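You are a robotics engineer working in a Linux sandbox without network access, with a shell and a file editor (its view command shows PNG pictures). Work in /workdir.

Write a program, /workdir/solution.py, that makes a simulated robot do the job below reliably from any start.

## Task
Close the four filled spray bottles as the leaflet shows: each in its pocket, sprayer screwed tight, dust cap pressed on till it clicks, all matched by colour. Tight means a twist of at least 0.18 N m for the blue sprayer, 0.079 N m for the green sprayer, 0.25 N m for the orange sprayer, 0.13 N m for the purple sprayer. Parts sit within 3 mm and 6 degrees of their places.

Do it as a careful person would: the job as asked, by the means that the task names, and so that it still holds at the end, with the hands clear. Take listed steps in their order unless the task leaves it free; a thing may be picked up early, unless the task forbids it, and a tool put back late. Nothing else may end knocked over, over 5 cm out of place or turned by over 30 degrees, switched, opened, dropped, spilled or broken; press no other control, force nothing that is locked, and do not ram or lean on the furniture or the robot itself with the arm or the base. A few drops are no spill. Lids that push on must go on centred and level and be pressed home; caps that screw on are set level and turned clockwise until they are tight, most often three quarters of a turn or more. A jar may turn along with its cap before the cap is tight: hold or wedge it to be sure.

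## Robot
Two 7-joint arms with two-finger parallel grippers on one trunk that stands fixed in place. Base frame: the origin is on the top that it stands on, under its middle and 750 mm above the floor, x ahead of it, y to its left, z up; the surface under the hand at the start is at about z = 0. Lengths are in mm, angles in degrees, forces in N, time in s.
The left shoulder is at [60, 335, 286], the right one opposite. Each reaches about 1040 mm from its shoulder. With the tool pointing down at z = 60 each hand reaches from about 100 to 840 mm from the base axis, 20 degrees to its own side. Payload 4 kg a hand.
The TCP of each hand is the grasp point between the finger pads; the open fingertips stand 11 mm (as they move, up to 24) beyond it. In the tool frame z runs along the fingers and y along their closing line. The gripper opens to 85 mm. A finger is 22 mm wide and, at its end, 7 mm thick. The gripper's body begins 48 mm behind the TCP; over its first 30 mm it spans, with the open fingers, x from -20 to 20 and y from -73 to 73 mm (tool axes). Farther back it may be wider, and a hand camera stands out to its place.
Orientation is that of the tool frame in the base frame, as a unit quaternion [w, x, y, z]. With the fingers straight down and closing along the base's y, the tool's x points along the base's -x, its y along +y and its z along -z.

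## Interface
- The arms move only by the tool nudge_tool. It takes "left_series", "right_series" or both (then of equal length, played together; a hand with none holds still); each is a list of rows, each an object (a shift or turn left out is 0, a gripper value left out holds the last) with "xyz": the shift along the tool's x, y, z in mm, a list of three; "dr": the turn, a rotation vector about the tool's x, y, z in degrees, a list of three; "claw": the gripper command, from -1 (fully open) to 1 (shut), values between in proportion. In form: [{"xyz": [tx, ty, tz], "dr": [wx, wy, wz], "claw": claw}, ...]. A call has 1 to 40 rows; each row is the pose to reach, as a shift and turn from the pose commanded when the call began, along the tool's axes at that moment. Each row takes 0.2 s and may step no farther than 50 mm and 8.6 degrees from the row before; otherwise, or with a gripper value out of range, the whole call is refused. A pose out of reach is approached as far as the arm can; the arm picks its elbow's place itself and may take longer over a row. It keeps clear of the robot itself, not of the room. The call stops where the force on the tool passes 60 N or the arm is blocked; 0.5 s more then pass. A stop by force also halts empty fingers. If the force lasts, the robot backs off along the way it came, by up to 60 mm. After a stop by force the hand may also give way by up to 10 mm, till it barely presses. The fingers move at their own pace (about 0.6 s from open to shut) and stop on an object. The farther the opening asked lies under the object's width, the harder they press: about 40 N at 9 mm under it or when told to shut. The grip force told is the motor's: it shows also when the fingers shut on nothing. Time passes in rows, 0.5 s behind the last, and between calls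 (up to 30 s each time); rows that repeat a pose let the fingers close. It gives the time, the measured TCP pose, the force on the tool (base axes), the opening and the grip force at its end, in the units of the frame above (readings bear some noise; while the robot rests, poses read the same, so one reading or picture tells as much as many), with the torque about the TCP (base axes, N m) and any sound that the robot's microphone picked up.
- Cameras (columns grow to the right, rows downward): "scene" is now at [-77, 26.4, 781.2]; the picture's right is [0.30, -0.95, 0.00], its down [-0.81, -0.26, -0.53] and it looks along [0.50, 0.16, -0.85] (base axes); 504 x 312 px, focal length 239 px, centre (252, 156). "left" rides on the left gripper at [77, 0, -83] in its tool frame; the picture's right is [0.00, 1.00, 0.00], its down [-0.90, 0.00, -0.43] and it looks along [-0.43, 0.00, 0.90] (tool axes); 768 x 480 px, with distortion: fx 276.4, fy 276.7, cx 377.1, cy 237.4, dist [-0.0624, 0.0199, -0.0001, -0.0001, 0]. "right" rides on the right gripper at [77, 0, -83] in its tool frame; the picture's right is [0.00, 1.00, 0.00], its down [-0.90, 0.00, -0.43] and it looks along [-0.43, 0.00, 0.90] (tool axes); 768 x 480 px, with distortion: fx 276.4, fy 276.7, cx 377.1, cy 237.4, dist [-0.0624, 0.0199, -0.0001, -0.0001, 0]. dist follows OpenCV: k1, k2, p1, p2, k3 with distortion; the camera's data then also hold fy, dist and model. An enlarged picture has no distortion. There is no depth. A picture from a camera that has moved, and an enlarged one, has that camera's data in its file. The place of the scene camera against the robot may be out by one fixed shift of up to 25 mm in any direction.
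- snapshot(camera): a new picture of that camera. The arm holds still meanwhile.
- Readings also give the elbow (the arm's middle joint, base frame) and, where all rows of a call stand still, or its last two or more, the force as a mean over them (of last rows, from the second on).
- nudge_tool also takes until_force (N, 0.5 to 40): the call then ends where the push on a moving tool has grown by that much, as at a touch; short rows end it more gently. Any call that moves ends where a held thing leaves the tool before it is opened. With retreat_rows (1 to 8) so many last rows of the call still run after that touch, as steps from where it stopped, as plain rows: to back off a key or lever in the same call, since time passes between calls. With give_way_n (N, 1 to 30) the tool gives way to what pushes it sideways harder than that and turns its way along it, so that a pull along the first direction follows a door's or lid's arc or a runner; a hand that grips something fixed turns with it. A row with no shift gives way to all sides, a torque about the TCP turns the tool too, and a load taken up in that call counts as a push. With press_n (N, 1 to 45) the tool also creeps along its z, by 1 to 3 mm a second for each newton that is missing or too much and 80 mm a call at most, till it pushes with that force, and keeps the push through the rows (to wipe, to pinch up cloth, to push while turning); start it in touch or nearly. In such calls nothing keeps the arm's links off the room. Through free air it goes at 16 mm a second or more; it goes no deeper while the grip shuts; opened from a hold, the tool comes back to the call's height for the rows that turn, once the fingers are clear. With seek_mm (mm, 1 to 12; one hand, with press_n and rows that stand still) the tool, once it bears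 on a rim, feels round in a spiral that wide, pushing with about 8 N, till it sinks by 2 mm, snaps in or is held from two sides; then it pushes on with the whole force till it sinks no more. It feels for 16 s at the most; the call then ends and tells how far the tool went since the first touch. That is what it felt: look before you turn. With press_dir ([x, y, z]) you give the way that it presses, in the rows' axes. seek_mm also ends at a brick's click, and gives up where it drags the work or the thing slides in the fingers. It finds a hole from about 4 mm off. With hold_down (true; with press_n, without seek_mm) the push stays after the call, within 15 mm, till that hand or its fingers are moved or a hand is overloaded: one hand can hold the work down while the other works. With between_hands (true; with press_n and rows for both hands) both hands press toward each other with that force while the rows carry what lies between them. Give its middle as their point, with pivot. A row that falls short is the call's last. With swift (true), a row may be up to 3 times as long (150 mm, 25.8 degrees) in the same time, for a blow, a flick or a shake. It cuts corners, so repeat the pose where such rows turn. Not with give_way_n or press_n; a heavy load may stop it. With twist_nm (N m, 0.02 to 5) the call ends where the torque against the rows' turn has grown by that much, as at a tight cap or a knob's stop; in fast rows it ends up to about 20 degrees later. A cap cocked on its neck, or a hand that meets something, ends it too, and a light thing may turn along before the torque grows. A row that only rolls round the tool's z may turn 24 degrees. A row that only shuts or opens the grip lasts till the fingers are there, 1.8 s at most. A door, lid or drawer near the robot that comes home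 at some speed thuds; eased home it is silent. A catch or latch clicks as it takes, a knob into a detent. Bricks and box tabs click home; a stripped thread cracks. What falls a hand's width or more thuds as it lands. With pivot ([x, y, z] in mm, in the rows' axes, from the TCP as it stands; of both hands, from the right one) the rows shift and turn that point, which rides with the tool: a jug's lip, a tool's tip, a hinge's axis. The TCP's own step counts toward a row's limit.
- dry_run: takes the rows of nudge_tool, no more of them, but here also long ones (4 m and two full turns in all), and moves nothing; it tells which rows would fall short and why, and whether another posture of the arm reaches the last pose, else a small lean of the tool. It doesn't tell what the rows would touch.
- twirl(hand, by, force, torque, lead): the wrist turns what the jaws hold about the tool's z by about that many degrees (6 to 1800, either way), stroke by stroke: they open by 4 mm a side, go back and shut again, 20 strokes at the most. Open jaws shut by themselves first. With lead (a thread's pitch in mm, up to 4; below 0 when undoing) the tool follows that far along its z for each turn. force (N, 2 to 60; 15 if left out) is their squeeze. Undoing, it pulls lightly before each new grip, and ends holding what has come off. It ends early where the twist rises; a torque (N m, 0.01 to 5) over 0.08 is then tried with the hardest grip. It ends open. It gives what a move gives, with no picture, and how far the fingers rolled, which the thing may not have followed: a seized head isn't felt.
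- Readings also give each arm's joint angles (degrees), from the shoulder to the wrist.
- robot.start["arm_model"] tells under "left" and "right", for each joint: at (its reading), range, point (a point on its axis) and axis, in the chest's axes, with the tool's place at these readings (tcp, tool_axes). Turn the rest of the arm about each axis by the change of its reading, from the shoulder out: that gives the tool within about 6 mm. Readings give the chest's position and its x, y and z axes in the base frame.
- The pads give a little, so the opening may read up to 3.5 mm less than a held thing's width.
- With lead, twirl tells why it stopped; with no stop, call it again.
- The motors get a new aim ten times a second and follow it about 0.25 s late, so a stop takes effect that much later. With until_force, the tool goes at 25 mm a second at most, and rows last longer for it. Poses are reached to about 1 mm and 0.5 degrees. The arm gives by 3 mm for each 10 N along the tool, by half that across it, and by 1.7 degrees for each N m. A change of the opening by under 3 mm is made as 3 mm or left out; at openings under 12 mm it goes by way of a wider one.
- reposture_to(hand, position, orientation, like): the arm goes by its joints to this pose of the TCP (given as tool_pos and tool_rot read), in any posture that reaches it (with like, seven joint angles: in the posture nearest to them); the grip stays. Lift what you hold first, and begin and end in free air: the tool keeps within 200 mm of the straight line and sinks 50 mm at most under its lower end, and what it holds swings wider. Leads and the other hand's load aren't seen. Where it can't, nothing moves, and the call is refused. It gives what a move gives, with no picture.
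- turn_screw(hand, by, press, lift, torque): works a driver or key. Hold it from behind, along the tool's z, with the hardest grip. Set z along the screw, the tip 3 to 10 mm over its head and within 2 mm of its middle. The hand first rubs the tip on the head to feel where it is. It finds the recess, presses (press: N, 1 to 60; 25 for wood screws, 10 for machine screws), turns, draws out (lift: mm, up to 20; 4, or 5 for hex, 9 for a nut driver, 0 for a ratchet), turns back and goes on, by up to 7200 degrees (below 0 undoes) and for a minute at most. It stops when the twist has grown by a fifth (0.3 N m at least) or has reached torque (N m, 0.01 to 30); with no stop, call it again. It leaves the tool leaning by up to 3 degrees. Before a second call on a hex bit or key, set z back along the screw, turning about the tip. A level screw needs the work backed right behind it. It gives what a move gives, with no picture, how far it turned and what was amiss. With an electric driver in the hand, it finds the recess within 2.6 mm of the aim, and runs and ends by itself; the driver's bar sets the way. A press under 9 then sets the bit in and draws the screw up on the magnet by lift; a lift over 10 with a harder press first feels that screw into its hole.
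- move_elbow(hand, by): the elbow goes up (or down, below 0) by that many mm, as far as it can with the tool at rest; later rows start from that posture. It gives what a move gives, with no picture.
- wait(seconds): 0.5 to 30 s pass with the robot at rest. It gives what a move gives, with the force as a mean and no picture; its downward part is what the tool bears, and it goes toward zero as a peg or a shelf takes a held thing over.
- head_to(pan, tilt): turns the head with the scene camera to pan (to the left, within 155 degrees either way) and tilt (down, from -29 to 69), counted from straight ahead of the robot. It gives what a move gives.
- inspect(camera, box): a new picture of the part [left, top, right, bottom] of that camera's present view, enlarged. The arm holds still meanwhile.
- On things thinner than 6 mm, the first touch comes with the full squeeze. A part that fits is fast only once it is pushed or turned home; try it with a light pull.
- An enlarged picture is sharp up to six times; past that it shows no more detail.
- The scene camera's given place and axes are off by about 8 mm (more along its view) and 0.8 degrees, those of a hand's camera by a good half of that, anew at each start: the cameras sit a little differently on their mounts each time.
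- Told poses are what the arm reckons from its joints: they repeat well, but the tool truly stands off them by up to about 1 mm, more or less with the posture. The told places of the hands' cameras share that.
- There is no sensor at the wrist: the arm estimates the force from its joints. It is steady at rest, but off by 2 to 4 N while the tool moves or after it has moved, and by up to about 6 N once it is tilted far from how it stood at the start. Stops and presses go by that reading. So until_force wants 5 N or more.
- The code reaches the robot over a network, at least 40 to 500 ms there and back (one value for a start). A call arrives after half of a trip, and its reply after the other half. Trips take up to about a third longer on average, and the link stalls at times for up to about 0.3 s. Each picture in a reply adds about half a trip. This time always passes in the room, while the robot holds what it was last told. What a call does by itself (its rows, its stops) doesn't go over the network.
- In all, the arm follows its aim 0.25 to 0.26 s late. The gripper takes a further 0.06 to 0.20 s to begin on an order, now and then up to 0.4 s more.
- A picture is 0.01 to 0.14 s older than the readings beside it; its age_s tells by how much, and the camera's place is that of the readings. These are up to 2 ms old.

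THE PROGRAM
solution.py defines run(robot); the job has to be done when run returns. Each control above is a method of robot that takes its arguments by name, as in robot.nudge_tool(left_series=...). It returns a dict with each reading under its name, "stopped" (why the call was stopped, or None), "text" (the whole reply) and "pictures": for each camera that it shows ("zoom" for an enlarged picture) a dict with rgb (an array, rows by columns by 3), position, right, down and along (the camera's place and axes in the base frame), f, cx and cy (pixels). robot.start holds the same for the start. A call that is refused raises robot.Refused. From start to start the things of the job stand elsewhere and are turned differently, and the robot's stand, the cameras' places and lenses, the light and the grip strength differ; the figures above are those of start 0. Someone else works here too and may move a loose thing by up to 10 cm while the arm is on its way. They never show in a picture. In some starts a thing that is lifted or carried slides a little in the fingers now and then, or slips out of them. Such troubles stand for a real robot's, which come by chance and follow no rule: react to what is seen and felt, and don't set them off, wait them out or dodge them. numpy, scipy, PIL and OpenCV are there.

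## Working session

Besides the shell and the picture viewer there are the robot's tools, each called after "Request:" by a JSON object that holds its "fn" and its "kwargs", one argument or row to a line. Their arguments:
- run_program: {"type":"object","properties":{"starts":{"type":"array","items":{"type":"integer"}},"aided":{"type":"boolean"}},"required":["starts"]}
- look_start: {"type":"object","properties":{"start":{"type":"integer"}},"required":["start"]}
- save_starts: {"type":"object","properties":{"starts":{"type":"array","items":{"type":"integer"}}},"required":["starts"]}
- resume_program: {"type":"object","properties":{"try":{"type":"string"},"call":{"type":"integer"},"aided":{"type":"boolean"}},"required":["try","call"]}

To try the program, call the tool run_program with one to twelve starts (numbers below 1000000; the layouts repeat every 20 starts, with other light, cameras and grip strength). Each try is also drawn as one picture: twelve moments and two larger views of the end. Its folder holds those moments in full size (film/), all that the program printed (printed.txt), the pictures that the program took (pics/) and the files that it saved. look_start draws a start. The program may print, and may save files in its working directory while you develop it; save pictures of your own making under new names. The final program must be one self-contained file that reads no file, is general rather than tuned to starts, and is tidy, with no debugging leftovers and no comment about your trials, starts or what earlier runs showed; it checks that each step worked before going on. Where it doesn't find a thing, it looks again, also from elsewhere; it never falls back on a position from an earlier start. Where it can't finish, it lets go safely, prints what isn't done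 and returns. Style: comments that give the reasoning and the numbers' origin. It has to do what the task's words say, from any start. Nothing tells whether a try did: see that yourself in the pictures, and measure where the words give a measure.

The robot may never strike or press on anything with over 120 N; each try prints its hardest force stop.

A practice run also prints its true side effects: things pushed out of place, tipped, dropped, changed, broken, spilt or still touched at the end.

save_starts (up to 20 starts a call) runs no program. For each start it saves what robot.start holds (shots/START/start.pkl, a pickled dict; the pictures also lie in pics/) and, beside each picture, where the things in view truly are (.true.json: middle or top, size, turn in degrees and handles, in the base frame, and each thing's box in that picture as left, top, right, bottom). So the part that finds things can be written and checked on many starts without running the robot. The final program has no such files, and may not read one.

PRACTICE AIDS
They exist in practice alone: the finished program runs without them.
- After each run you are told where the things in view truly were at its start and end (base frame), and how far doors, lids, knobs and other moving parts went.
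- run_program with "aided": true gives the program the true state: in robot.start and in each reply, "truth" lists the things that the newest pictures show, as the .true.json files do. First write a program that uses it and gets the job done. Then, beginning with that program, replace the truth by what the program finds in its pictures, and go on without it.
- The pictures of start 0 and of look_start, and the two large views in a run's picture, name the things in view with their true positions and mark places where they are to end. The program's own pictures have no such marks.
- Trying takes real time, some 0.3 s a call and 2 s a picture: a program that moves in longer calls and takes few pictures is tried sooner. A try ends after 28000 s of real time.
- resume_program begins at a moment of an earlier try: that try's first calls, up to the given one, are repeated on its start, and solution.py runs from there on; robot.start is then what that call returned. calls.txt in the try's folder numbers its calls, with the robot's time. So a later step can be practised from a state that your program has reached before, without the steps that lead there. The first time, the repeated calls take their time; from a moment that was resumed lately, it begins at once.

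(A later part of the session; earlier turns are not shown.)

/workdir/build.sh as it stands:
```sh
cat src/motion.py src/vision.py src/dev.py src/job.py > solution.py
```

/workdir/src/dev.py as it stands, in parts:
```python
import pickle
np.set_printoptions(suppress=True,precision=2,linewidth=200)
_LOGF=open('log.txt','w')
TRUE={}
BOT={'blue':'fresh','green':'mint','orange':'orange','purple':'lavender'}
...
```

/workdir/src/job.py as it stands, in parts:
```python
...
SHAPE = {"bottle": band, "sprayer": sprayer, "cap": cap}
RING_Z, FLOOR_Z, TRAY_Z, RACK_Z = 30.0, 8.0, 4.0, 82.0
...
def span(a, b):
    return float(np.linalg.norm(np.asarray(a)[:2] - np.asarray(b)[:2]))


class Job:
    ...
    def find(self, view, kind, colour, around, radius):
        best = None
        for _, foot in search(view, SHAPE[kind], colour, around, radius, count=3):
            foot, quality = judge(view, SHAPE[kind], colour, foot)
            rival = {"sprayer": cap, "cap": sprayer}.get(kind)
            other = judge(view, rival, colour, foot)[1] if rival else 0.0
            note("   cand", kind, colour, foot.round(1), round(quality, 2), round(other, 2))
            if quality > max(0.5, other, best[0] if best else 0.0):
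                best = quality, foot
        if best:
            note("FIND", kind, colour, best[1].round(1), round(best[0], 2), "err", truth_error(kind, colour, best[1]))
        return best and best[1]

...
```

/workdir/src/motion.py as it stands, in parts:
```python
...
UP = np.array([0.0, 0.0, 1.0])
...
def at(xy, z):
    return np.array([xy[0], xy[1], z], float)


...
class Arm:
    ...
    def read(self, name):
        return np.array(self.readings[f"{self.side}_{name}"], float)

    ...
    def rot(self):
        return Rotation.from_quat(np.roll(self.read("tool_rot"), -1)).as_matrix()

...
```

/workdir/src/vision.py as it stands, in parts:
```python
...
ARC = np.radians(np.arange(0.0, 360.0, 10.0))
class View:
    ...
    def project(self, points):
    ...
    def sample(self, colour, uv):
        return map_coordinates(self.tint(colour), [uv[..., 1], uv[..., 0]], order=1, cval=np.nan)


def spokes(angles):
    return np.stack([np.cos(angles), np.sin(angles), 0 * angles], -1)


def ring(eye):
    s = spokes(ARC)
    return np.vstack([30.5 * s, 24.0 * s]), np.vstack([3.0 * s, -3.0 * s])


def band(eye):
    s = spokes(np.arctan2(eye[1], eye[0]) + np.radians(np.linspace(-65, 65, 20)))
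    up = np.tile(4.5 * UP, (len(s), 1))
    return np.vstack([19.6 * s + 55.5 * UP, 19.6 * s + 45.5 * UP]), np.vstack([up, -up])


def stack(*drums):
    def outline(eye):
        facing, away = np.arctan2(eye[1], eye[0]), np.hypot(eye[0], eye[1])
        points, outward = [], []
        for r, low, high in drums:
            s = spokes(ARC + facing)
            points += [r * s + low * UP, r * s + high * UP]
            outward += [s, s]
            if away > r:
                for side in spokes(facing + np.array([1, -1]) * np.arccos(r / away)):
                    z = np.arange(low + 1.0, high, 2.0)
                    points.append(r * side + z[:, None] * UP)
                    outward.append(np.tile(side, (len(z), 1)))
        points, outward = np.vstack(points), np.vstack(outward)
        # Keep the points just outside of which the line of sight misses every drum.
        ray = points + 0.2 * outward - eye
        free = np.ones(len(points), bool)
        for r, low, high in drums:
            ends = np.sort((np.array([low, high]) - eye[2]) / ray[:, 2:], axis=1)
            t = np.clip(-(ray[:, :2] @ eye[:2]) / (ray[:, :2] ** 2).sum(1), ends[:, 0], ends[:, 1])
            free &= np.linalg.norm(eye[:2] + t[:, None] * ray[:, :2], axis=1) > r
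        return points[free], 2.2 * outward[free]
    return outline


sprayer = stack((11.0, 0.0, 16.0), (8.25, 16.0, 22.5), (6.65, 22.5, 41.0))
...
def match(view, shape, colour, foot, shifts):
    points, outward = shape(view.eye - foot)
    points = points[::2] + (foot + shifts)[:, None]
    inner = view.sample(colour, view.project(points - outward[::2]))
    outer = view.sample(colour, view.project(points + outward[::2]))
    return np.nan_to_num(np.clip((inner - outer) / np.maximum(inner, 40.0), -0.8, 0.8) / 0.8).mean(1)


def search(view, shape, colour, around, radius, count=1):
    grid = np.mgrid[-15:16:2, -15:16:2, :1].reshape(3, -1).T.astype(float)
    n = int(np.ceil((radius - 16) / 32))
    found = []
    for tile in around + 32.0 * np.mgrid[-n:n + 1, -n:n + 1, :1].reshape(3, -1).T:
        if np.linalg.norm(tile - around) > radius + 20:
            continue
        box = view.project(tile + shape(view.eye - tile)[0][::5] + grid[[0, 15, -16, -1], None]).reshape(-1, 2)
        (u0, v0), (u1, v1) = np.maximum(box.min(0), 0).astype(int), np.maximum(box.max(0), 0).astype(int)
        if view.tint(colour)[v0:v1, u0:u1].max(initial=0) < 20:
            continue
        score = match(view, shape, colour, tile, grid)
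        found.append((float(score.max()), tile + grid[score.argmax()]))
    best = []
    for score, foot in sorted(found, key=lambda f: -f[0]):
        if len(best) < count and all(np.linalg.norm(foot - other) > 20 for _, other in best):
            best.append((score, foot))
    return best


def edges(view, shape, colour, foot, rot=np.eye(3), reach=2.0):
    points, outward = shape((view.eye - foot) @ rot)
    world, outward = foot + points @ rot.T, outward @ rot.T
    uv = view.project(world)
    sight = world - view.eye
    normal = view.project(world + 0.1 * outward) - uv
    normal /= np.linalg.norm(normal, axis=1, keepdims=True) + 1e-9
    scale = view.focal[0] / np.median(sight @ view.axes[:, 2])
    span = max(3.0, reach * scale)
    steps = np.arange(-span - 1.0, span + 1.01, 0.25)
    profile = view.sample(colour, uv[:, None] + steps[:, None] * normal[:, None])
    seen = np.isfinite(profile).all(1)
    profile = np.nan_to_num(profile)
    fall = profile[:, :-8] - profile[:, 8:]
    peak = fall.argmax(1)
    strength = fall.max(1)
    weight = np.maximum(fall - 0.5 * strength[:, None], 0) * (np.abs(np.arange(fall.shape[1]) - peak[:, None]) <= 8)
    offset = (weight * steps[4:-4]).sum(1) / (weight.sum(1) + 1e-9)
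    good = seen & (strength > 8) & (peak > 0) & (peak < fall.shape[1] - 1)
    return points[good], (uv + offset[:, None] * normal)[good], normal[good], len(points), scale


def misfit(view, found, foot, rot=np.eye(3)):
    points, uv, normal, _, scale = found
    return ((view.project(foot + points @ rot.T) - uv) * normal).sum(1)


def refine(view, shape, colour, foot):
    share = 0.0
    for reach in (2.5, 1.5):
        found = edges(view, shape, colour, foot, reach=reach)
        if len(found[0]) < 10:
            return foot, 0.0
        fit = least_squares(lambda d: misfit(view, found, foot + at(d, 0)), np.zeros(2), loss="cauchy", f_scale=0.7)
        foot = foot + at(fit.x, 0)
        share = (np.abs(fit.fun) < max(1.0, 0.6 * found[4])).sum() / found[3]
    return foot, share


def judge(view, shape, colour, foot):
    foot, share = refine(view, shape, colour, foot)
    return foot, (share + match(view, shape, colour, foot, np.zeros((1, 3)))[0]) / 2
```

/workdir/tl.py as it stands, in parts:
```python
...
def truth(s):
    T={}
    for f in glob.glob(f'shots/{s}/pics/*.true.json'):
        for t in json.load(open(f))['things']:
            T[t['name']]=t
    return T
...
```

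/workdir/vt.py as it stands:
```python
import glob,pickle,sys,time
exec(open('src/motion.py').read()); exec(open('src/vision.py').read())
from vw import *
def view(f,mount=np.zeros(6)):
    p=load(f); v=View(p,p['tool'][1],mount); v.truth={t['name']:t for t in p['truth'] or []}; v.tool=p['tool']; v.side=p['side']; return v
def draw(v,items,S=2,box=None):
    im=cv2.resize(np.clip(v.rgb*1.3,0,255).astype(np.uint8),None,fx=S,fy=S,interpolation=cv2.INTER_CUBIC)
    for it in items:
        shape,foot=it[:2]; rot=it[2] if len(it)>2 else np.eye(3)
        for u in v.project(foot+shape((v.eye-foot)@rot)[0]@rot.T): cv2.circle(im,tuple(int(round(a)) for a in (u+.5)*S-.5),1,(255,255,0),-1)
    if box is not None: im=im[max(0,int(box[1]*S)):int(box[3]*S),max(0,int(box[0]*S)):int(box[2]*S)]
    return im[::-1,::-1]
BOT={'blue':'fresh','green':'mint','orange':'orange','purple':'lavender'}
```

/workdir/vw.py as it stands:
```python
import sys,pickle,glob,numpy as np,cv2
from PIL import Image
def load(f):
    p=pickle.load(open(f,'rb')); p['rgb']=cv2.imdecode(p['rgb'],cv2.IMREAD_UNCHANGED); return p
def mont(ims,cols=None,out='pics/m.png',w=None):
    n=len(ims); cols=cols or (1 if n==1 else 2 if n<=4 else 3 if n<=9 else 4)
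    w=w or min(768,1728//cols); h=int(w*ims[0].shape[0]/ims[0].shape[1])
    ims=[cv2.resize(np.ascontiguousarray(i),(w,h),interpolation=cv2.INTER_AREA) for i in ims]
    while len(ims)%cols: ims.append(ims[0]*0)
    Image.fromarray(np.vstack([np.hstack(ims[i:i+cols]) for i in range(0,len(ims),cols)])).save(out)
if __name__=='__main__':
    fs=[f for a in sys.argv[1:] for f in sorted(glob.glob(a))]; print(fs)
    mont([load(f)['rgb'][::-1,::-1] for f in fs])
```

Request:
{"fn": "run_program", "kwargs": {
  "starts": [0],
  "aided": true
}}

```text
start 0: the program ran to its end; ended at 67 s after 30 calls; force stops 0; side effects: none; picture: runs/017_start0/film.png
truly, at the start (base frame, mm): fresh cleaner bottle middle [300.0, 75.0, 48.0], turned 4.0 degrees; mint cleaner bottle middle [397.0, 81.0, 48.0], turned 44.0 degrees; orange cleaner bottle middle [303.0, 15.0, 48.0], turned 84.0 degrees; lavender cleaner bottle middle [401.0, 21.0, 48.0], turned 124.0 degrees; blue sprayer middle [308.0, 376.0, 57.0], turned -80.0 degrees; blue dust cap middle [250.0, 416.0, 96.0], turned 10.0 degrees; green sprayer middle [406.0, 393.0, 57.0], turned -80.0 degrees; green dust cap middle [299.0, 425.0, 96.0], turned 10.0 degrees; orange sprayer middle [259.0, 367.0, 57.0], turned -80.0 degrees; orange dust cap middle [348.0, 434.0, 96.0], turned 10.0 degrees; purple sprayer middle [357.0, 384.0, 57.0], turned -80.0 degrees; purple dust cap middle [397.0, 442.0, 96.0], turned 10.0 degrees; filled bottle tray middle [350.0, 48.0, 6.0], turned -86.0 degrees; green sprayer button middle [406.0, 393.0, 114.0], slid to -0.0 (shut 0.0, open 6.0); purple sprayer button middle [357.0, 384.0, 114.0], slid to -0.0 (shut 0.0, open 6.0); blue sprayer button middle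 [308.0, 376.0, 114.0], slid to -0.0 (shut 0.0, open 6.0)
truly, at the end (base frame, mm): fresh cleaner bottle middle [300.0, 75.0, 48.0], turned 4.0 degrees; mint cleaner bottle middle [397.0, 81.0, 48.0], turned 44.0 degrees; orange cleaner bottle middle [303.0, 15.0, 48.0], turned 84.0 degrees; lavender cleaner bottle middle [401.0, 21.0, 48.0], turned 124.0 degrees; blue sprayer middle [308.0, 376.0, 57.0], turned -80.0 degrees; green sprayer middle [406.0, 393.0, 57.0], turned -80.0 degrees; orange sprayer middle [259.0, 367.0, 57.0], turned -80.0 degrees; purple sprayer middle [357.0, 384.0, 57.0], turned -80.0 degrees; capping leaflet middle [575.0, 183.0, 133.0], turned -91.0 degrees; filled bottle tray middle [350.0, 48.0, 6.0], turned -86.0 degrees; capping block middle [302.0, 220.0, 15.0], turned -90.0 degrees; orange sprayer button middle [259.0, 367.0, 114.0], slid to -0.0 (shut 0.0, open 6.0); sprayer rack middle [328.0, 405.0, 43.0], turned -80.0 degrees; sprayer middle [395.0, -248.0, 56.0], turned 40.0 degrees; pink spray button middle [552.0, -245.0, 106.0], slid to -0.0 (shut 0.0, open 6.0); spray bottle middle [395.0, -248.0, 48.0], turned 40.0 degrees
truly, parts that move: green sprayer button slides from 0 (shut) to 6 (open) mm: -0 at the start, -0 to -0 on the way, -0 at the end; purple sprayer button slides from 0 (shut) to 6 (open) mm: -0 at the start, -0 to -0 on the way, -0 at the end; blue sprayer button slides from 0 (shut) to 6 (open) mm: -0 at the start, -0 to -0 on the way, -0 at the end; orange sprayer button slides from 0 (shut) to 6 (open) mm: -0 at the start, -0 to -0 on the way, -0 at the end; pink spray button slides from 0 (shut) to 6 (open) mm: -0 at the start, -0 to -0 on the way, -0 at the end
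Not done: the green and orange and purple bottle is not to be seen
```

```bash
cd /workdir; grep -v "^  \[\|^PIC\|cand" runs/017_start0/log.txt | cut -c1-250 | head -150
```

```text
CALIB right [ 3.16 -3.2   0.3   0.09  0.14 -0.5 ] [302.2 221.   30. ] 12 0.227 0.26 {'centre': [302.0, 220.0, 15.0], 'yaw': -90.0, 'tilt': 0, 'foot_top_z': [0.0, 30.0]}
CALIB left [ 0.45  0.66  0.81 -0.31 -0.06  0.05] [302.1 219.4  30. ] 12 0.284 0.192 {'centre': [302.0, 220.0, 15.0], 'yaw': -90.0, 'tilt': 0, 'foot_top_z': [0.0, 30.0]}
FIND bottle blue [353.4 247.7   4. ] 0.55 err [ 53.4 172.7   0.2]
```

```bash
cd /workdir; grep "cand" runs/017_start0/log.txt | head -40; python3 - <<'E'
from vt import *
ims=[]
for f in sorted(glob.glob('runs/017_start0/*.pkl'))[1:]:
    v=view(f,load(f)['mount']); it=[(band,at(v.truth[BOT[c]+' cleaner bottle']['centre'],4)) for c in BOT if BOT[c]+' cleaner bottle' in v.truth]
    ims.append(draw(v,it))
mont(ims[:2]+ims[3:4]+ims[6:],cols=2,w=900)
E
```

```text
   cand bottle blue [325.7  66.8   4. ] 0.39 0.0
   cand bottle blue [577.9 120.9   4. ] 0.07 0.0
   cand bottle blue [557.5 -19.4   4. ] -0.0 0.0
   cand bottle green [435.5  94.4   4. ] 0.24 0.0
   cand bottle green [518.  137.2   4. ] 0.08 0.0
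   cand bottle green [508.4 -29.8   4. ] 0.0 0.0
   cand bottle orange [253.7  25.1   4. ] 0.23 0.0
   cand bottle orange [476.1  78.4   4. ] -0.09 0.0
   cand bottle orange [551.1 103.8   4. ] 0.09 0.0
   cand bottle purple [284.3  -9.9   4. ] 0.14 0.0
   cand bottle purple [501.2 168.3   4. ] 0.05 0.0
   cand bottle purple [282.4 180.5   4. ] 0.15 0.0
   cand bottle blue [347.6  99.1   4. ] 0.17 0.0
   cand bottle blue [322.7 251.2   4. ] 0.33 0.0
   cand bottle blue [373.9 256.6   4. ] 0.01 0.0
   cand bottle green [336.4   0.1   4. ] 0.14 0.0
   cand bottle green [526.1 146.3   4. ] -0.0 0.0
   cand bottle green [327.6 196.7   4. ] 0.22 0.0
   cand bottle orange [223.3 -10.    4. ] 0.15 0.0
   cand bottle orange [347.6  -4.5   4. ] 0.1 0.0
   cand bottle orange [517.1 192.4   4. ] 0.17 0.0
   cand bottle purple [328.1 -47.4   4. ] 0.17 0.0
   cand bottle purple [496.1 192.7   4. ] 0.23 0.0
   cand bottle purple [466.   25.3   4. ] 0.07 0.0
   cand bottle blue [292.5  84.6   4. ] -0.0 0.0
   cand bottle blue [353.4 247.7   4. ] 0.55 0.0
   cand bottle blue [525.3  63.1   4. ] 0.09 0.0
   cand bottle green [400.6  79.1   4. ] 0.5 0.0
   cand bottle green [354.6 175.9   4. ] 0.31 0.0
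   cand bottle green [517.2   5.9   4. ] 0.13 0.0
   cand bottle orange [281.8 237.8   4. ] 0.39 0.0
   cand bottle orange [256.2  58.5   4. ] 0.22 0.0
   cand bottle orange [ 293.5 -131.5    4. ] 0.24 0.0
   cand bottle purple [285.2 111.3   4. ] 0.14 0.0
   cand bottle purple [414.1  16.5   4. ] 0.02 0.0
   cand bottle purple [245.2 152.8   4. ] -0.08 0.0
```

View /workdir/pics/m.png

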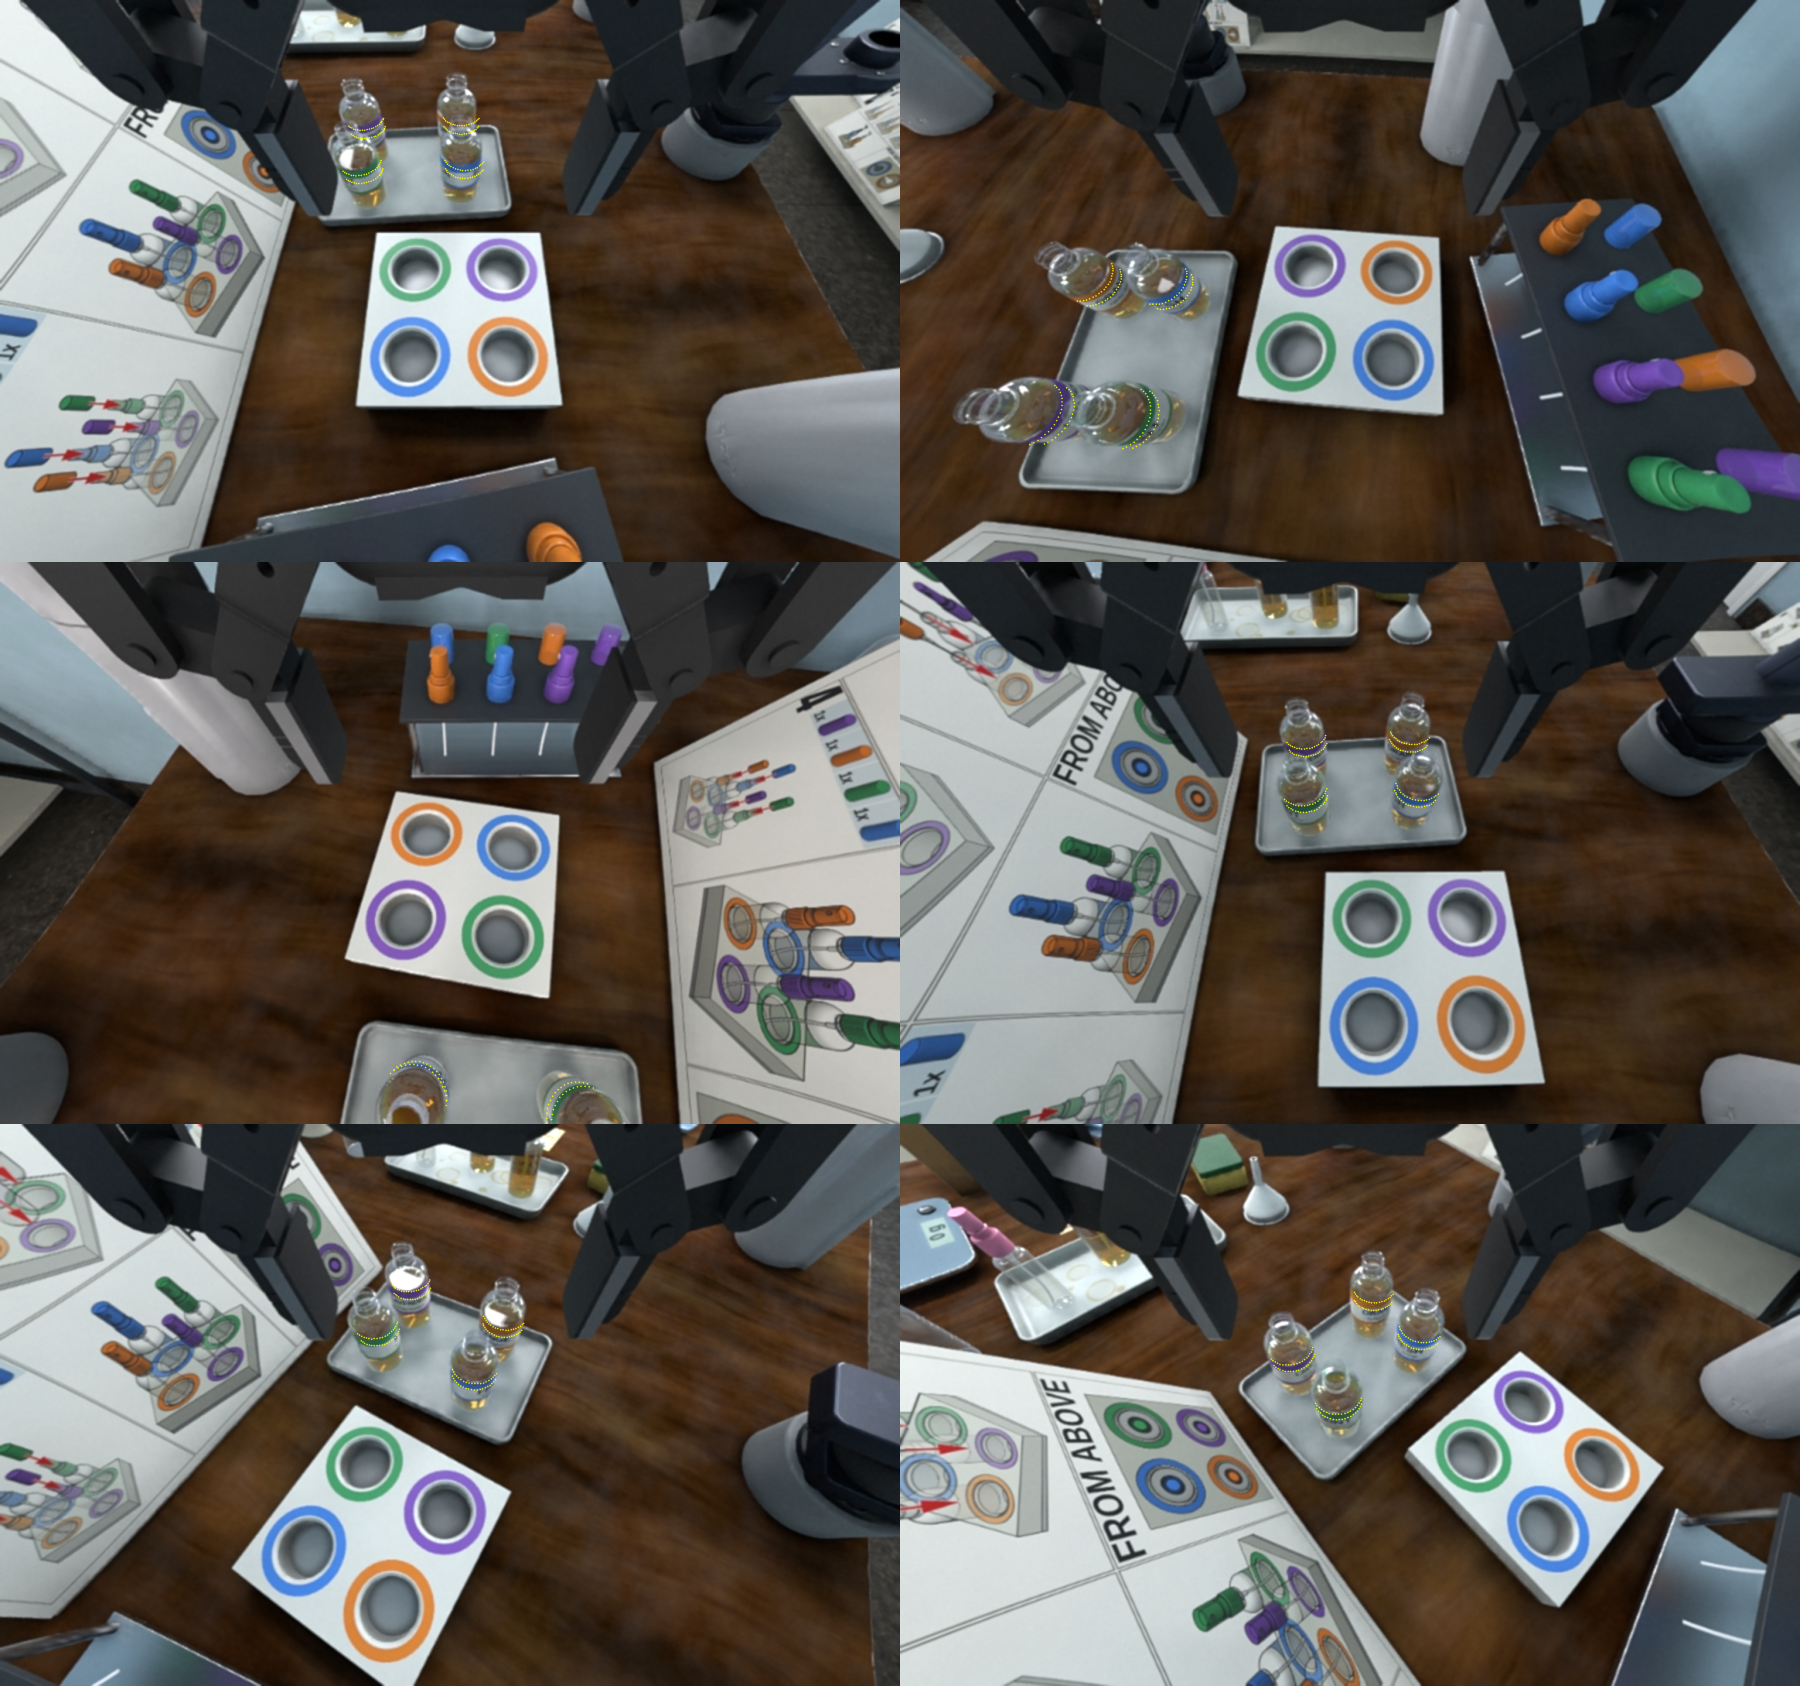

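```bash
cd /workdir; python3 - <<'E'
from vt import *
np.set_printoptions(suppress=True,precision=1,linewidth=200)
ims=[]
for f in sorted(glob.glob('runs/017_start0/*survey_bottle.pkl')):
    v=view(f,load(f)['mount'])
    for c in BOT:
        p=at(v.truth[BOT[c]+' cleaner bottle']['centre'],4)
        P,N=band(v.eye-p)
        print(c,match(v,band,c,p,np.zeros((1,3))),search(v,band,c,p,10),judge(v,band,c,p),p, v.sample(c,v.project(p+P-N))[:20:3],v.sample(c,v.project(p+P+N))[::5])
        u=v.project(p+50*UP); print('   ',v.rgb[tuple(v.project(p+P-N)[10].round().astype(int)[::-1])])
        ims.append(draw(v,[],S=6,box=(u[0]-30,u[1]-30,u[0]+30,u[1]+30)))
mont(ims,cols=4,w=360)
E
```

```text
blue [0.9] [(0.9771997332572937, array([301.,  74.,   4.]))] (array([209.3, 105.5,   4. ]), np.float64(0.125)) [300.  75.   4.] [37.1 51.6 57.2 61.4 58.8 49.3 32.2] [ 0.2  0.   0.   6.2 21.4  4.6  3.3  5. ]
    [ 30.3  60.8 107.1]
green [0.6] [(0.6689631938934326, array([398.,  82.,   4.]))] (array([378.9,  75.1,   4. ]), np.float32(-0.0070004114)) [397.  81.   4.] [ 3.  16.7 29.3 28.4 26.3 22.7  8.5] [ 0.   0.   0.   7.8 13.7  1.   0.   0. ]
    [26.1 63.9 43.9]
orange [0.6] [(0.9467471241950989, array([306.,  14.,   4.]))] (array([269.2,  21.8,   4. ]), np.float32(0.032587968)) [303.  15.   4.] [23.8 39.3 40.6 37.4 34.  18.2  5.7] [ 1.8 10.9  7.1 20.3 11.9  0.   0.   0. ]
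    [73.1 47.2 23. ]
purple [0.6] [(0.7330456972122192, array([404.,  20.,   4.]))] (array([371. ,  11.9,   4. ]), np.float32(0.019610032)) [401.  21.   4.] [ 9.3 22.6 19.3 28.6 26.5 19.8 10.9] [0.  0.  0.  0.9 3.9 0.  0.  0. ]
    [48.  37.4 77.8]
blue [0.9] [(0.9306578636169434, array([301.,  76.,   4.]))] (array([238.9,  49.3,   4. ]), np.float64(0.13611953139770777)) [300.  75.   4.] [22.8 44.1 58.  60.7 58.6 50.4 35.2] [ 0.   0.   0.   2.3 37.7 14.6  5.5  7.5]
    [ 36.3  66.8 116.2]
green [0.7] [(0.8917844891548157, array([398.,  84.,   4.]))] (array([378.9,  55.6,   4. ]), np.float32(0.03912781)) [397.  81.   4.] [ 2.5 22.9 30.2 35.6 38.7 32.1 11.3] [ 0.   0.   0.  18.8 20.5  0.   0.   0. ]
    [33.  83.1 56.7]
orange [0.7] [(0.9322487711906433, array([306.,  16.,   4.]))] (array([276.7,   5.7,   4. ]), np.float32(-0.015184705)) [303.  15.   4.] [20.1 38.7 42.7 44.  42.  32.1 14.9] [ 0.   0.3  8.7 26.4 17.3  0.   0.   0. ]
    [86.2 56.  26. ]
purple [0.7] [(0.9249153137207031, array([402.,  22.,   4.]))] (array([372.2,  -6.9,   4. ]), np.float32(0.0)) [401.  21.   4.] [11.8 25.6 34.  34.  37.8 32.1  3. ] [ 0.   0.   1.3 14.7  3.9  0.   0.   0. ]
    [58.1 43.  93.1]
blue [1.] [(0.9826675653457642, array([301.,  74.,   4.]))] (array([245.6, 162.4,   4. ]), np.float64(0.10811183787882328)) [300.  75.   4.] [58.3 75.3 74.4 68.8 64.6 58.7 42.9] [ 0.6  0.6  0.1 15.4 16.8  1.3  2.8  3. ]
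    [ 37.5  70.2 116.1]
green [0.6] [(0.5517652630805969, array([398.,  80.,   4.]))] (array([379.8,  92.4,   4. ]), np.float64(0.3313735069707036)) [397.  81.   4.] [14.  24.4 26.5 26.6 25.7 21.7 12. ] [ 4.   0.   0.   0.  13.4  2.8  0.9  0. ]
    [34.6 68.1 48.3]
orange [0.8] [(0.9723345637321472, array([304.,  12.,   4.]))] (array([280.8,  34.9,   4. ]), np.float32(0.0119508635)) [303.  15.   4.] [52.1 62.2 58.5 52.8 42.8 30.7 11.5] [ 3.1 16.  15.2 12.9 16.1  0.   0.   0. ]
    [97.7 63.1 29. ]
purple [0.8] [(0.8091602325439453, array([402.,  20.,   4.]))] (array([385.5,  26.2,   4. ]), np.float32(0.013056693)) [401.  21.   4.] [16.  30.3 30.7 30.4 27.9 24.9  6.2] [0.  0.  0.  1.2 7.8 0.  0.  0. ]
    [52.8 40.8 82.9]
```

View /workdir/pics/m.png

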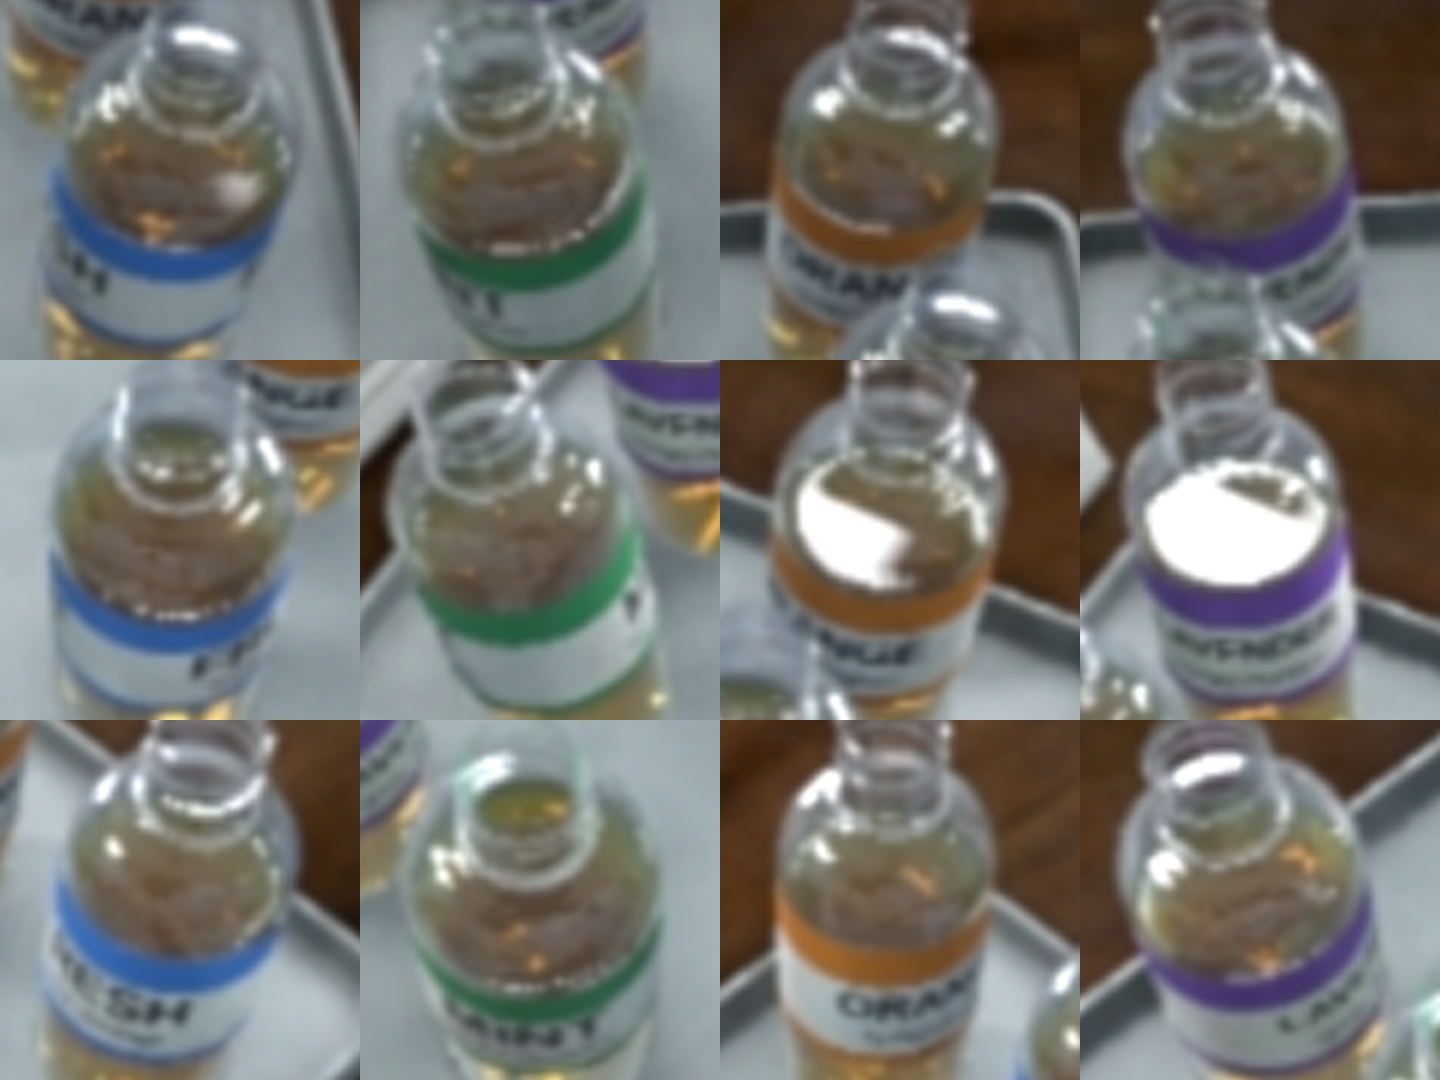

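```bash
cd /workdir; python3 - <<'E'
s=open('src/vision.py').read()
a=s.index('def spokes'); b=s.index('def search')
s=s[:a]+'''def spokes(angles):
    return np.stack([np.cos(angles), np.sin(angles), 0 * angles], -1)


def circle(r, z, angles, out, up=0.0):
    s = spokes(angles)
    return np.stack([r * s + z * UP, np.cross(UP, s), out * s + up * UP], 1)


def flanks(r, low, high, eye, out):
    away = np.hypot(eye[0], eye[1])
    sides = spokes(np.arctan2(eye[1], eye[0]) + np.array([1, -1]) * np.arccos(min(r / away, 1.0)))
    return np.array([[r * s + z * UP, UP, out * s] for s in sides for z in np.arange(low + 1.0, high, 2.0)])


def ring(eye):
    return np.vstack([circle(30.5, 0.0, ARC, 3.0), circle(24.0, 0.0, ARC, -3.0)])


def band(eye):
    near = np.arctan2(eye[1], eye[0]) + np.radians(np.linspace(-66, 66, 22))
    return np.vstack([circle(19.6, BAND[1], near, 0.0, 4.5), circle(19.6, BAND[0], near, 0.0, -4.5)])


BAND = [46.0, 56.0]


def stack(*drums):
    def outline(eye):
        edge = np.vstack([part for r, low, high in drums for part in
                          (circle(r, low, ARC, 2.2), circle(r, high, ARC, 2.2), flanks(r, low, high, eye, 2.2))])
        # Keep the points just outside of which the line of sight misses every drum.
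        ray = edge[:, 0] + 0.1 * edge[:, 2] - eye
        free = np.ones(len(edge), bool)
        for r, low, high in drums:
            ends = np.sort((np.array([low, high]) - eye[2]) / ray[:, 2:], axis=1)
            t = np.clip(-(ray[:, :2] @ eye[:2]) / (ray[:, :2] ** 2).sum(1), ends[:, 0], ends[:, 1])
            free &= np.linalg.norm(eye[:2] + t[:, None] * ray[:, :2], axis=1) > r
        return edge[free]
    return outline


sprayer = stack((11.0, 0.0, 16.0), (8.25, 16.0, 22.5), (6.65, 22.5, 41.0))
cap = stack((9.75, 0.0, 28.5))


def trace(view, shape, foot, rot=np.eye(3)):
    edge = shape((view.eye - foot) @ rot)
    point, along, outward = np.moveaxis(edge @ rot.T, 1, 0)
    uv = view.project(foot + point)
    normal = (view.project(foot + point + 0.01 * along) - uv)[:, ::-1] * (1, -1)
    normal /= np.linalg.norm(normal, axis=1, keepdims=True) + 1e-12
    margin = ((view.project(foot + point + outward) - uv) * normal).sum(1, keepdims=True)
    return edge[:, 0], uv, normal * np.sign(margin), np.maximum(np.abs(margin), 1.5)


def match(view, shape, colour, foot, shifts):
    points, _, normal, margin = (a[::2] for a in trace(view, shape, foot))
    uv = view.project(points + (foot + shifts)[:, None])
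    inner, outer = view.sample(colour, uv - margin * normal), view.sample(colour, uv + margin * normal)
    return np.nan_to_num(np.clip((inner - outer) / np.maximum(inner, 25.0), -0.8, 0.8) / 0.8).mean(1)


'''+s[b:]
s=s.replace("shape(view.eye - tile)[0][::5]","shape(view.eye - tile)[::5, 0]").replace("max(initial=0) < 20","max(initial=0) < 15")
a=s.index('    points, outward = shape((view.eye - foot) @ rot)'); b=s.index('    span = max(3.0')
s=s[:a]+'''    points, uv, normal, _ = trace(view, shape, foot, rot)
    scale = view.focal[0] / max(1.0, (foot + rot @ points.mean(0) - view.eye) @ view.axes[:, 2])
'''+s[b:]
s=s.replace("(strength > 8)","(strength > 5)")
s=s.replace("lambda d: misfit(view, found, foot + at(d, 0))","lambda d: np.append(misfit(view, found, foot + at(d, 0)), 0.1 * d)")
s=s.replace("np.abs(fit.fun) < max","np.abs(fit.fun[:-2]) < max")
open('src/vision.py','w').write(s)
s=open('vt.py').read()
s=s.replace("v.project(foot+shape((v.eye-foot)@rot)[0]@rot.T)","trace(v,shape,foot,rot)[1]")
s+="\nnp.set_printoptions(suppress=True,precision=2,linewidth=200)\n"
open('vt.py','w').write(s)
E
python3 - <<'E'
from vt import *
for f in sorted(glob.glob('runs/017_start0/*survey_bottle.pkl'))+['runs/017_start0/002_calib.pkl']:
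    v=view(f,load(f)['mount']); print(f)
    for c in BOT:
        p=at(v.truth[BOT[c]+' cleaner bottle']['centre'],4)
        print(c,[(round(s,2),(judge(v,band,c,q)[0]-p)[:2].round(1),round(judge(v,band,c,q)[1],2)) for s,q in search(v,band,c,np.array([350,30,4.]),220,3)])
E
```

```text
runs/017_start0/008_survey_bottle.pkl
blue [(0.98, array([ 0.9, -0.6]), np.float64(0.99)), (0.68, array([244.1,  -8.6]), np.float64(0.49)), (0.45, array([288.5, -53.1]), np.float64(0.24))]
green [(0.9, array([1.8, 0.8]), np.float64(0.93)), (0.55, array([127.3,  75.7]), np.float64(0.45)), (0.35, array([133.7, -74.7]), np.float64(0.29))]
orange [(0.9, array([ 2.8, -1.5]), np.float64(0.97)), (0.51, array([188.2,  81.6]), np.float64(0.42)), (0.47, array([  -7.2, -142.3]), np.float64(0.42))]
purple [(0.91, array([2.5, 0.1]), np.float64(0.87)), (0.66, array([102.9, 159.8]), np.float64(0.45)), (0.43, array([-125.1,  169.2]), np.float64(0.41))]
runs/017_start0/009_survey_bottle.pkl
blue [(0.9, array([0.6, 1. ]), np.float64(0.98)), (0.37, array([ 24.8, 178.3]), np.float64(0.44)), (0.3, array([ 70.2, 187.3]), np.float64(0.22))]
green [(0.97, array([1.8, 2.4]), np.float64(0.97)), (0.74, array([128.1,  77.2]), np.float64(0.52)), (0.38, array([-74.2, 110.1]), np.float64(0.35))]
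orange [(0.95, array([2.5, 0.2]), np.float64(0.96)), (0.53, array([136.2, 101.3]), np.float64(0.41)), (0.47, array([80.1, 26.8]), np.float64(0.36))]
purple [(0.95, array([2.6, 1.6]), np.float64(0.96)), (0.66, array([ 95.7, 158.9]), np.float64(0.44)), (0.57, array([76.5, 29.4]), np.float64(0.44))]
runs/017_start0/010_survey_bottle.pkl
blue [(0.98, array([-0.2, -1.4]), np.float64(1.0)), (0.67, array([ 53.5, 172.9]), np.float64(0.56)), (0.45, array([235.4,  -3.9]), np.float64(0.38))]
green [(0.84, array([0.6, 0.2]), np.float64(0.91)), (0.55, array([-39.8, 103.2]), np.float64(0.41)), (0.41, array([124.8, -71.4]), np.float64(0.36))]
orange [(0.96, array([-15.3, 232.1]), np.float64(0.82)), (0.94, array([ 1.2, -2. ]), np.float64(0.98)), (0.5, array([  19. , -155.5]), np.float64(0.43))]
purple [(0.94, array([-112. ,  160.6]), np.float64(0.86)), (0.91, array([ 1.2, -0.4]), np.float64(0.91)), (0.43, array([-159.4,  156.6]), np.float64(0.26))]
runs/017_start0/002_calib.pkl
blue [(1.0, array([ 3.3, -5.2]), np.float64(1.0)), (0.66, array([244. , -28.1]), np.float64(0.47)), (0.59, array([ 3.6, 13.4]), np.float64(0.63))]
green [(0.93, array([ 5. , -4.9]), np.float64(0.96)), (0.67, array([-58.9, 116.4]), np.float64(0.56)), (0.56, array([132.9,  68.7]), np.float64(0.39))]
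orange [(0.76, array([ 4.6, -6.6]), np.float64(0.69)), (0.6, array([  21.3, -197.2]), np.float64(0.41)), (0.55, array([ -63.2, -172.4]), np.float64(0.48))]
purple [(0.77, array([ 5.3, -6.7]), np.float64(0.77)), (0.7, array([-128.1,  176.5]), np.float64(0.68)), (0.6, array([104.6, 158.5]), np.float64(0.38))]
```

```bash
cd /workdir; python3 - <<'E'
s=open('src/job.py').read()
s=s.replace('''            foot, quality = judge(view, SHAPE[kind], colour, foot)
''','''            foot, quality = judge(view, SHAPE[kind], colour, foot)
            sight = foot + 50.0 * UP - view.eye
            behind = view.eye + sight * (RING_Z - view.eye[2]) / sight[2]
            if kind == "bottle" and span(foot, self.pocket[colour]) > 8.0 and span(behind, self.pocket[colour]) < 45.0:
                continue
''')
s=s.replace("max(0.5, other,","max(0.6, other,")
open('src/job.py','w').write(s)
E
sh build.sh
```

```text
(no output)
```

Request:
{"fn": "run_program", "kwargs": {
  "starts": [0],
  "aided": true
}}

```text
start 0: the program crashed; ended at 201 s after 114 calls; force stops 0; side effects: batch green sprayer is still touched; picture: runs/018_start0/film.png
truly, at the start (base frame, mm): fresh cleaner bottle middle [300.0, 75.0, 48.0], turned 4.0 degrees; mint cleaner bottle middle [397.0, 81.0, 48.0], turned 44.0 degrees; orange cleaner bottle middle [303.0, 15.0, 48.0], turned 84.0 degrees; lavender cleaner bottle middle [401.0, 21.0, 48.0], turned 124.0 degrees; blue sprayer middle [308.0, 376.0, 57.0], turned -80.0 degrees; blue dust cap middle [250.0, 416.0, 96.0], turned 10.0 degrees; green sprayer middle [406.0, 393.0, 57.0], turned -80.0 degrees; green dust cap middle [299.0, 425.0, 96.0], turned 10.0 degrees; orange sprayer middle [259.0, 367.0, 57.0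], turned -80.0 degrees; orange dust cap middle [348.0, 434.0, 96.0], turned 10.0 degrees; purple sprayer middle [357.0, 384.0, 57.0], turned -80.0 degrees; purple dust cap middle [397.0, 442.0, 96.0], turned 10.0 degrees; filled bottle tray middle [350.0, 48.0, 6.0], turned -86.0 degrees; green sprayer button middle [406.0, 393.0, 114.0], slid to -0.0 (shut 0.0, open 6.0); purple sprayer button middle [357.0, 384.0, 114.0], slid to -0.0 (shut 0.0, open 6.0); blue sprayer button middle [308.0, 376.0, 114.0], slid to -0.0 (shut 0.0, open 6.0)
truly, at the end (base frame, mm): fresh cleaner bottle middle [339.0, 258.0, 52.0], turned -48.0 degrees; mint cleaner bottle middle [340.0, 183.0, 52.0], turned 0.0 degrees; orange cleaner bottle middle [273.0, 267.0, 61.0], turned 24.0 degrees; lavender cleaner bottle middle [265.0, 183.0, 52.0], turned 76.0 degrees; blue sprayer middle [308.0, 376.0, 57.0], turned -80.0 degrees; green sprayer middle [344.0, 190.0, 152.0], turned -115.0 degrees; green dust cap middle [299.0, 425.0, 96.0], turned 10.0 degrees; orange sprayer middle [259.0, 367.0, 57.0], turned -80.0 degrees; orange dust cap middle [348.0, 434.0, 96.0], turned 10.0 degrees; purple sprayer middle [357.0, 384.0, 57.0], turned -80.0 degrees; purple dust cap middle [397.0, 442.0, 96.0], turned 10.0 degrees; green sprayer button middle [344.0, 190.0, 209.0], slid to -0.0 (shut 0.0, open 6.0); capping block middle [302.0, 220.0, 15.0], turned -90.0 degrees; blue sprayer button middle [308.0, 376.0, 114.0], slid to -0.0 (shut 0.0, open 6.0); purple sprayer button middle [357.0, 384.0, 114.0], slid to -0.0 (shut 0.0, open 6.0); dust cap middle [395.0, -248.0, 112.0], turned 40.0 degrees
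truly, parts that move: green sprayer button slides from 0 (shut) to 6 (open) mm: -0 at the start, -0 to -0 on the way, -0 at the end; purple sprayer button slides from 0 (shut) to 6 (open) mm: -0 at the start, -0 to -0 on the way, -0 at the end; blue sprayer button slides from 0 (shut) to 6 (open) mm: -0 at the start, -0 to -0 on the way, -0 at the end; orange sprayer button slides from 0 (shut) to 6 (open) mm: -0 at the start, -0 to -0 on the way, -0 at the end; pink spray button slides from 0 (shut) to 6 (open) mm: -0 at the start, -0 to -0 on the way, -0 at the end
Traceback (most recent call last):
  File "solution.py", line 639, in run
    Job(robot).do()
    ~~~~~~~~~~~~~^^
  File "solution.py", line 628, in do
    self.set_sprayer(colour)
    ~~~~~~~~~~~~~~~~^^^^^^^^
  File "solution.py", line 554, in set_sprayer
    self.carry(arm, held, at(bottle - bend, NECK_Z + 64.0), heading, lean, step=4.0, until_force=6)
                             ~~~~~~~^~~~~~
TypeError: unsupported operand type(s) for -: 'NoneType' and 'float'
```

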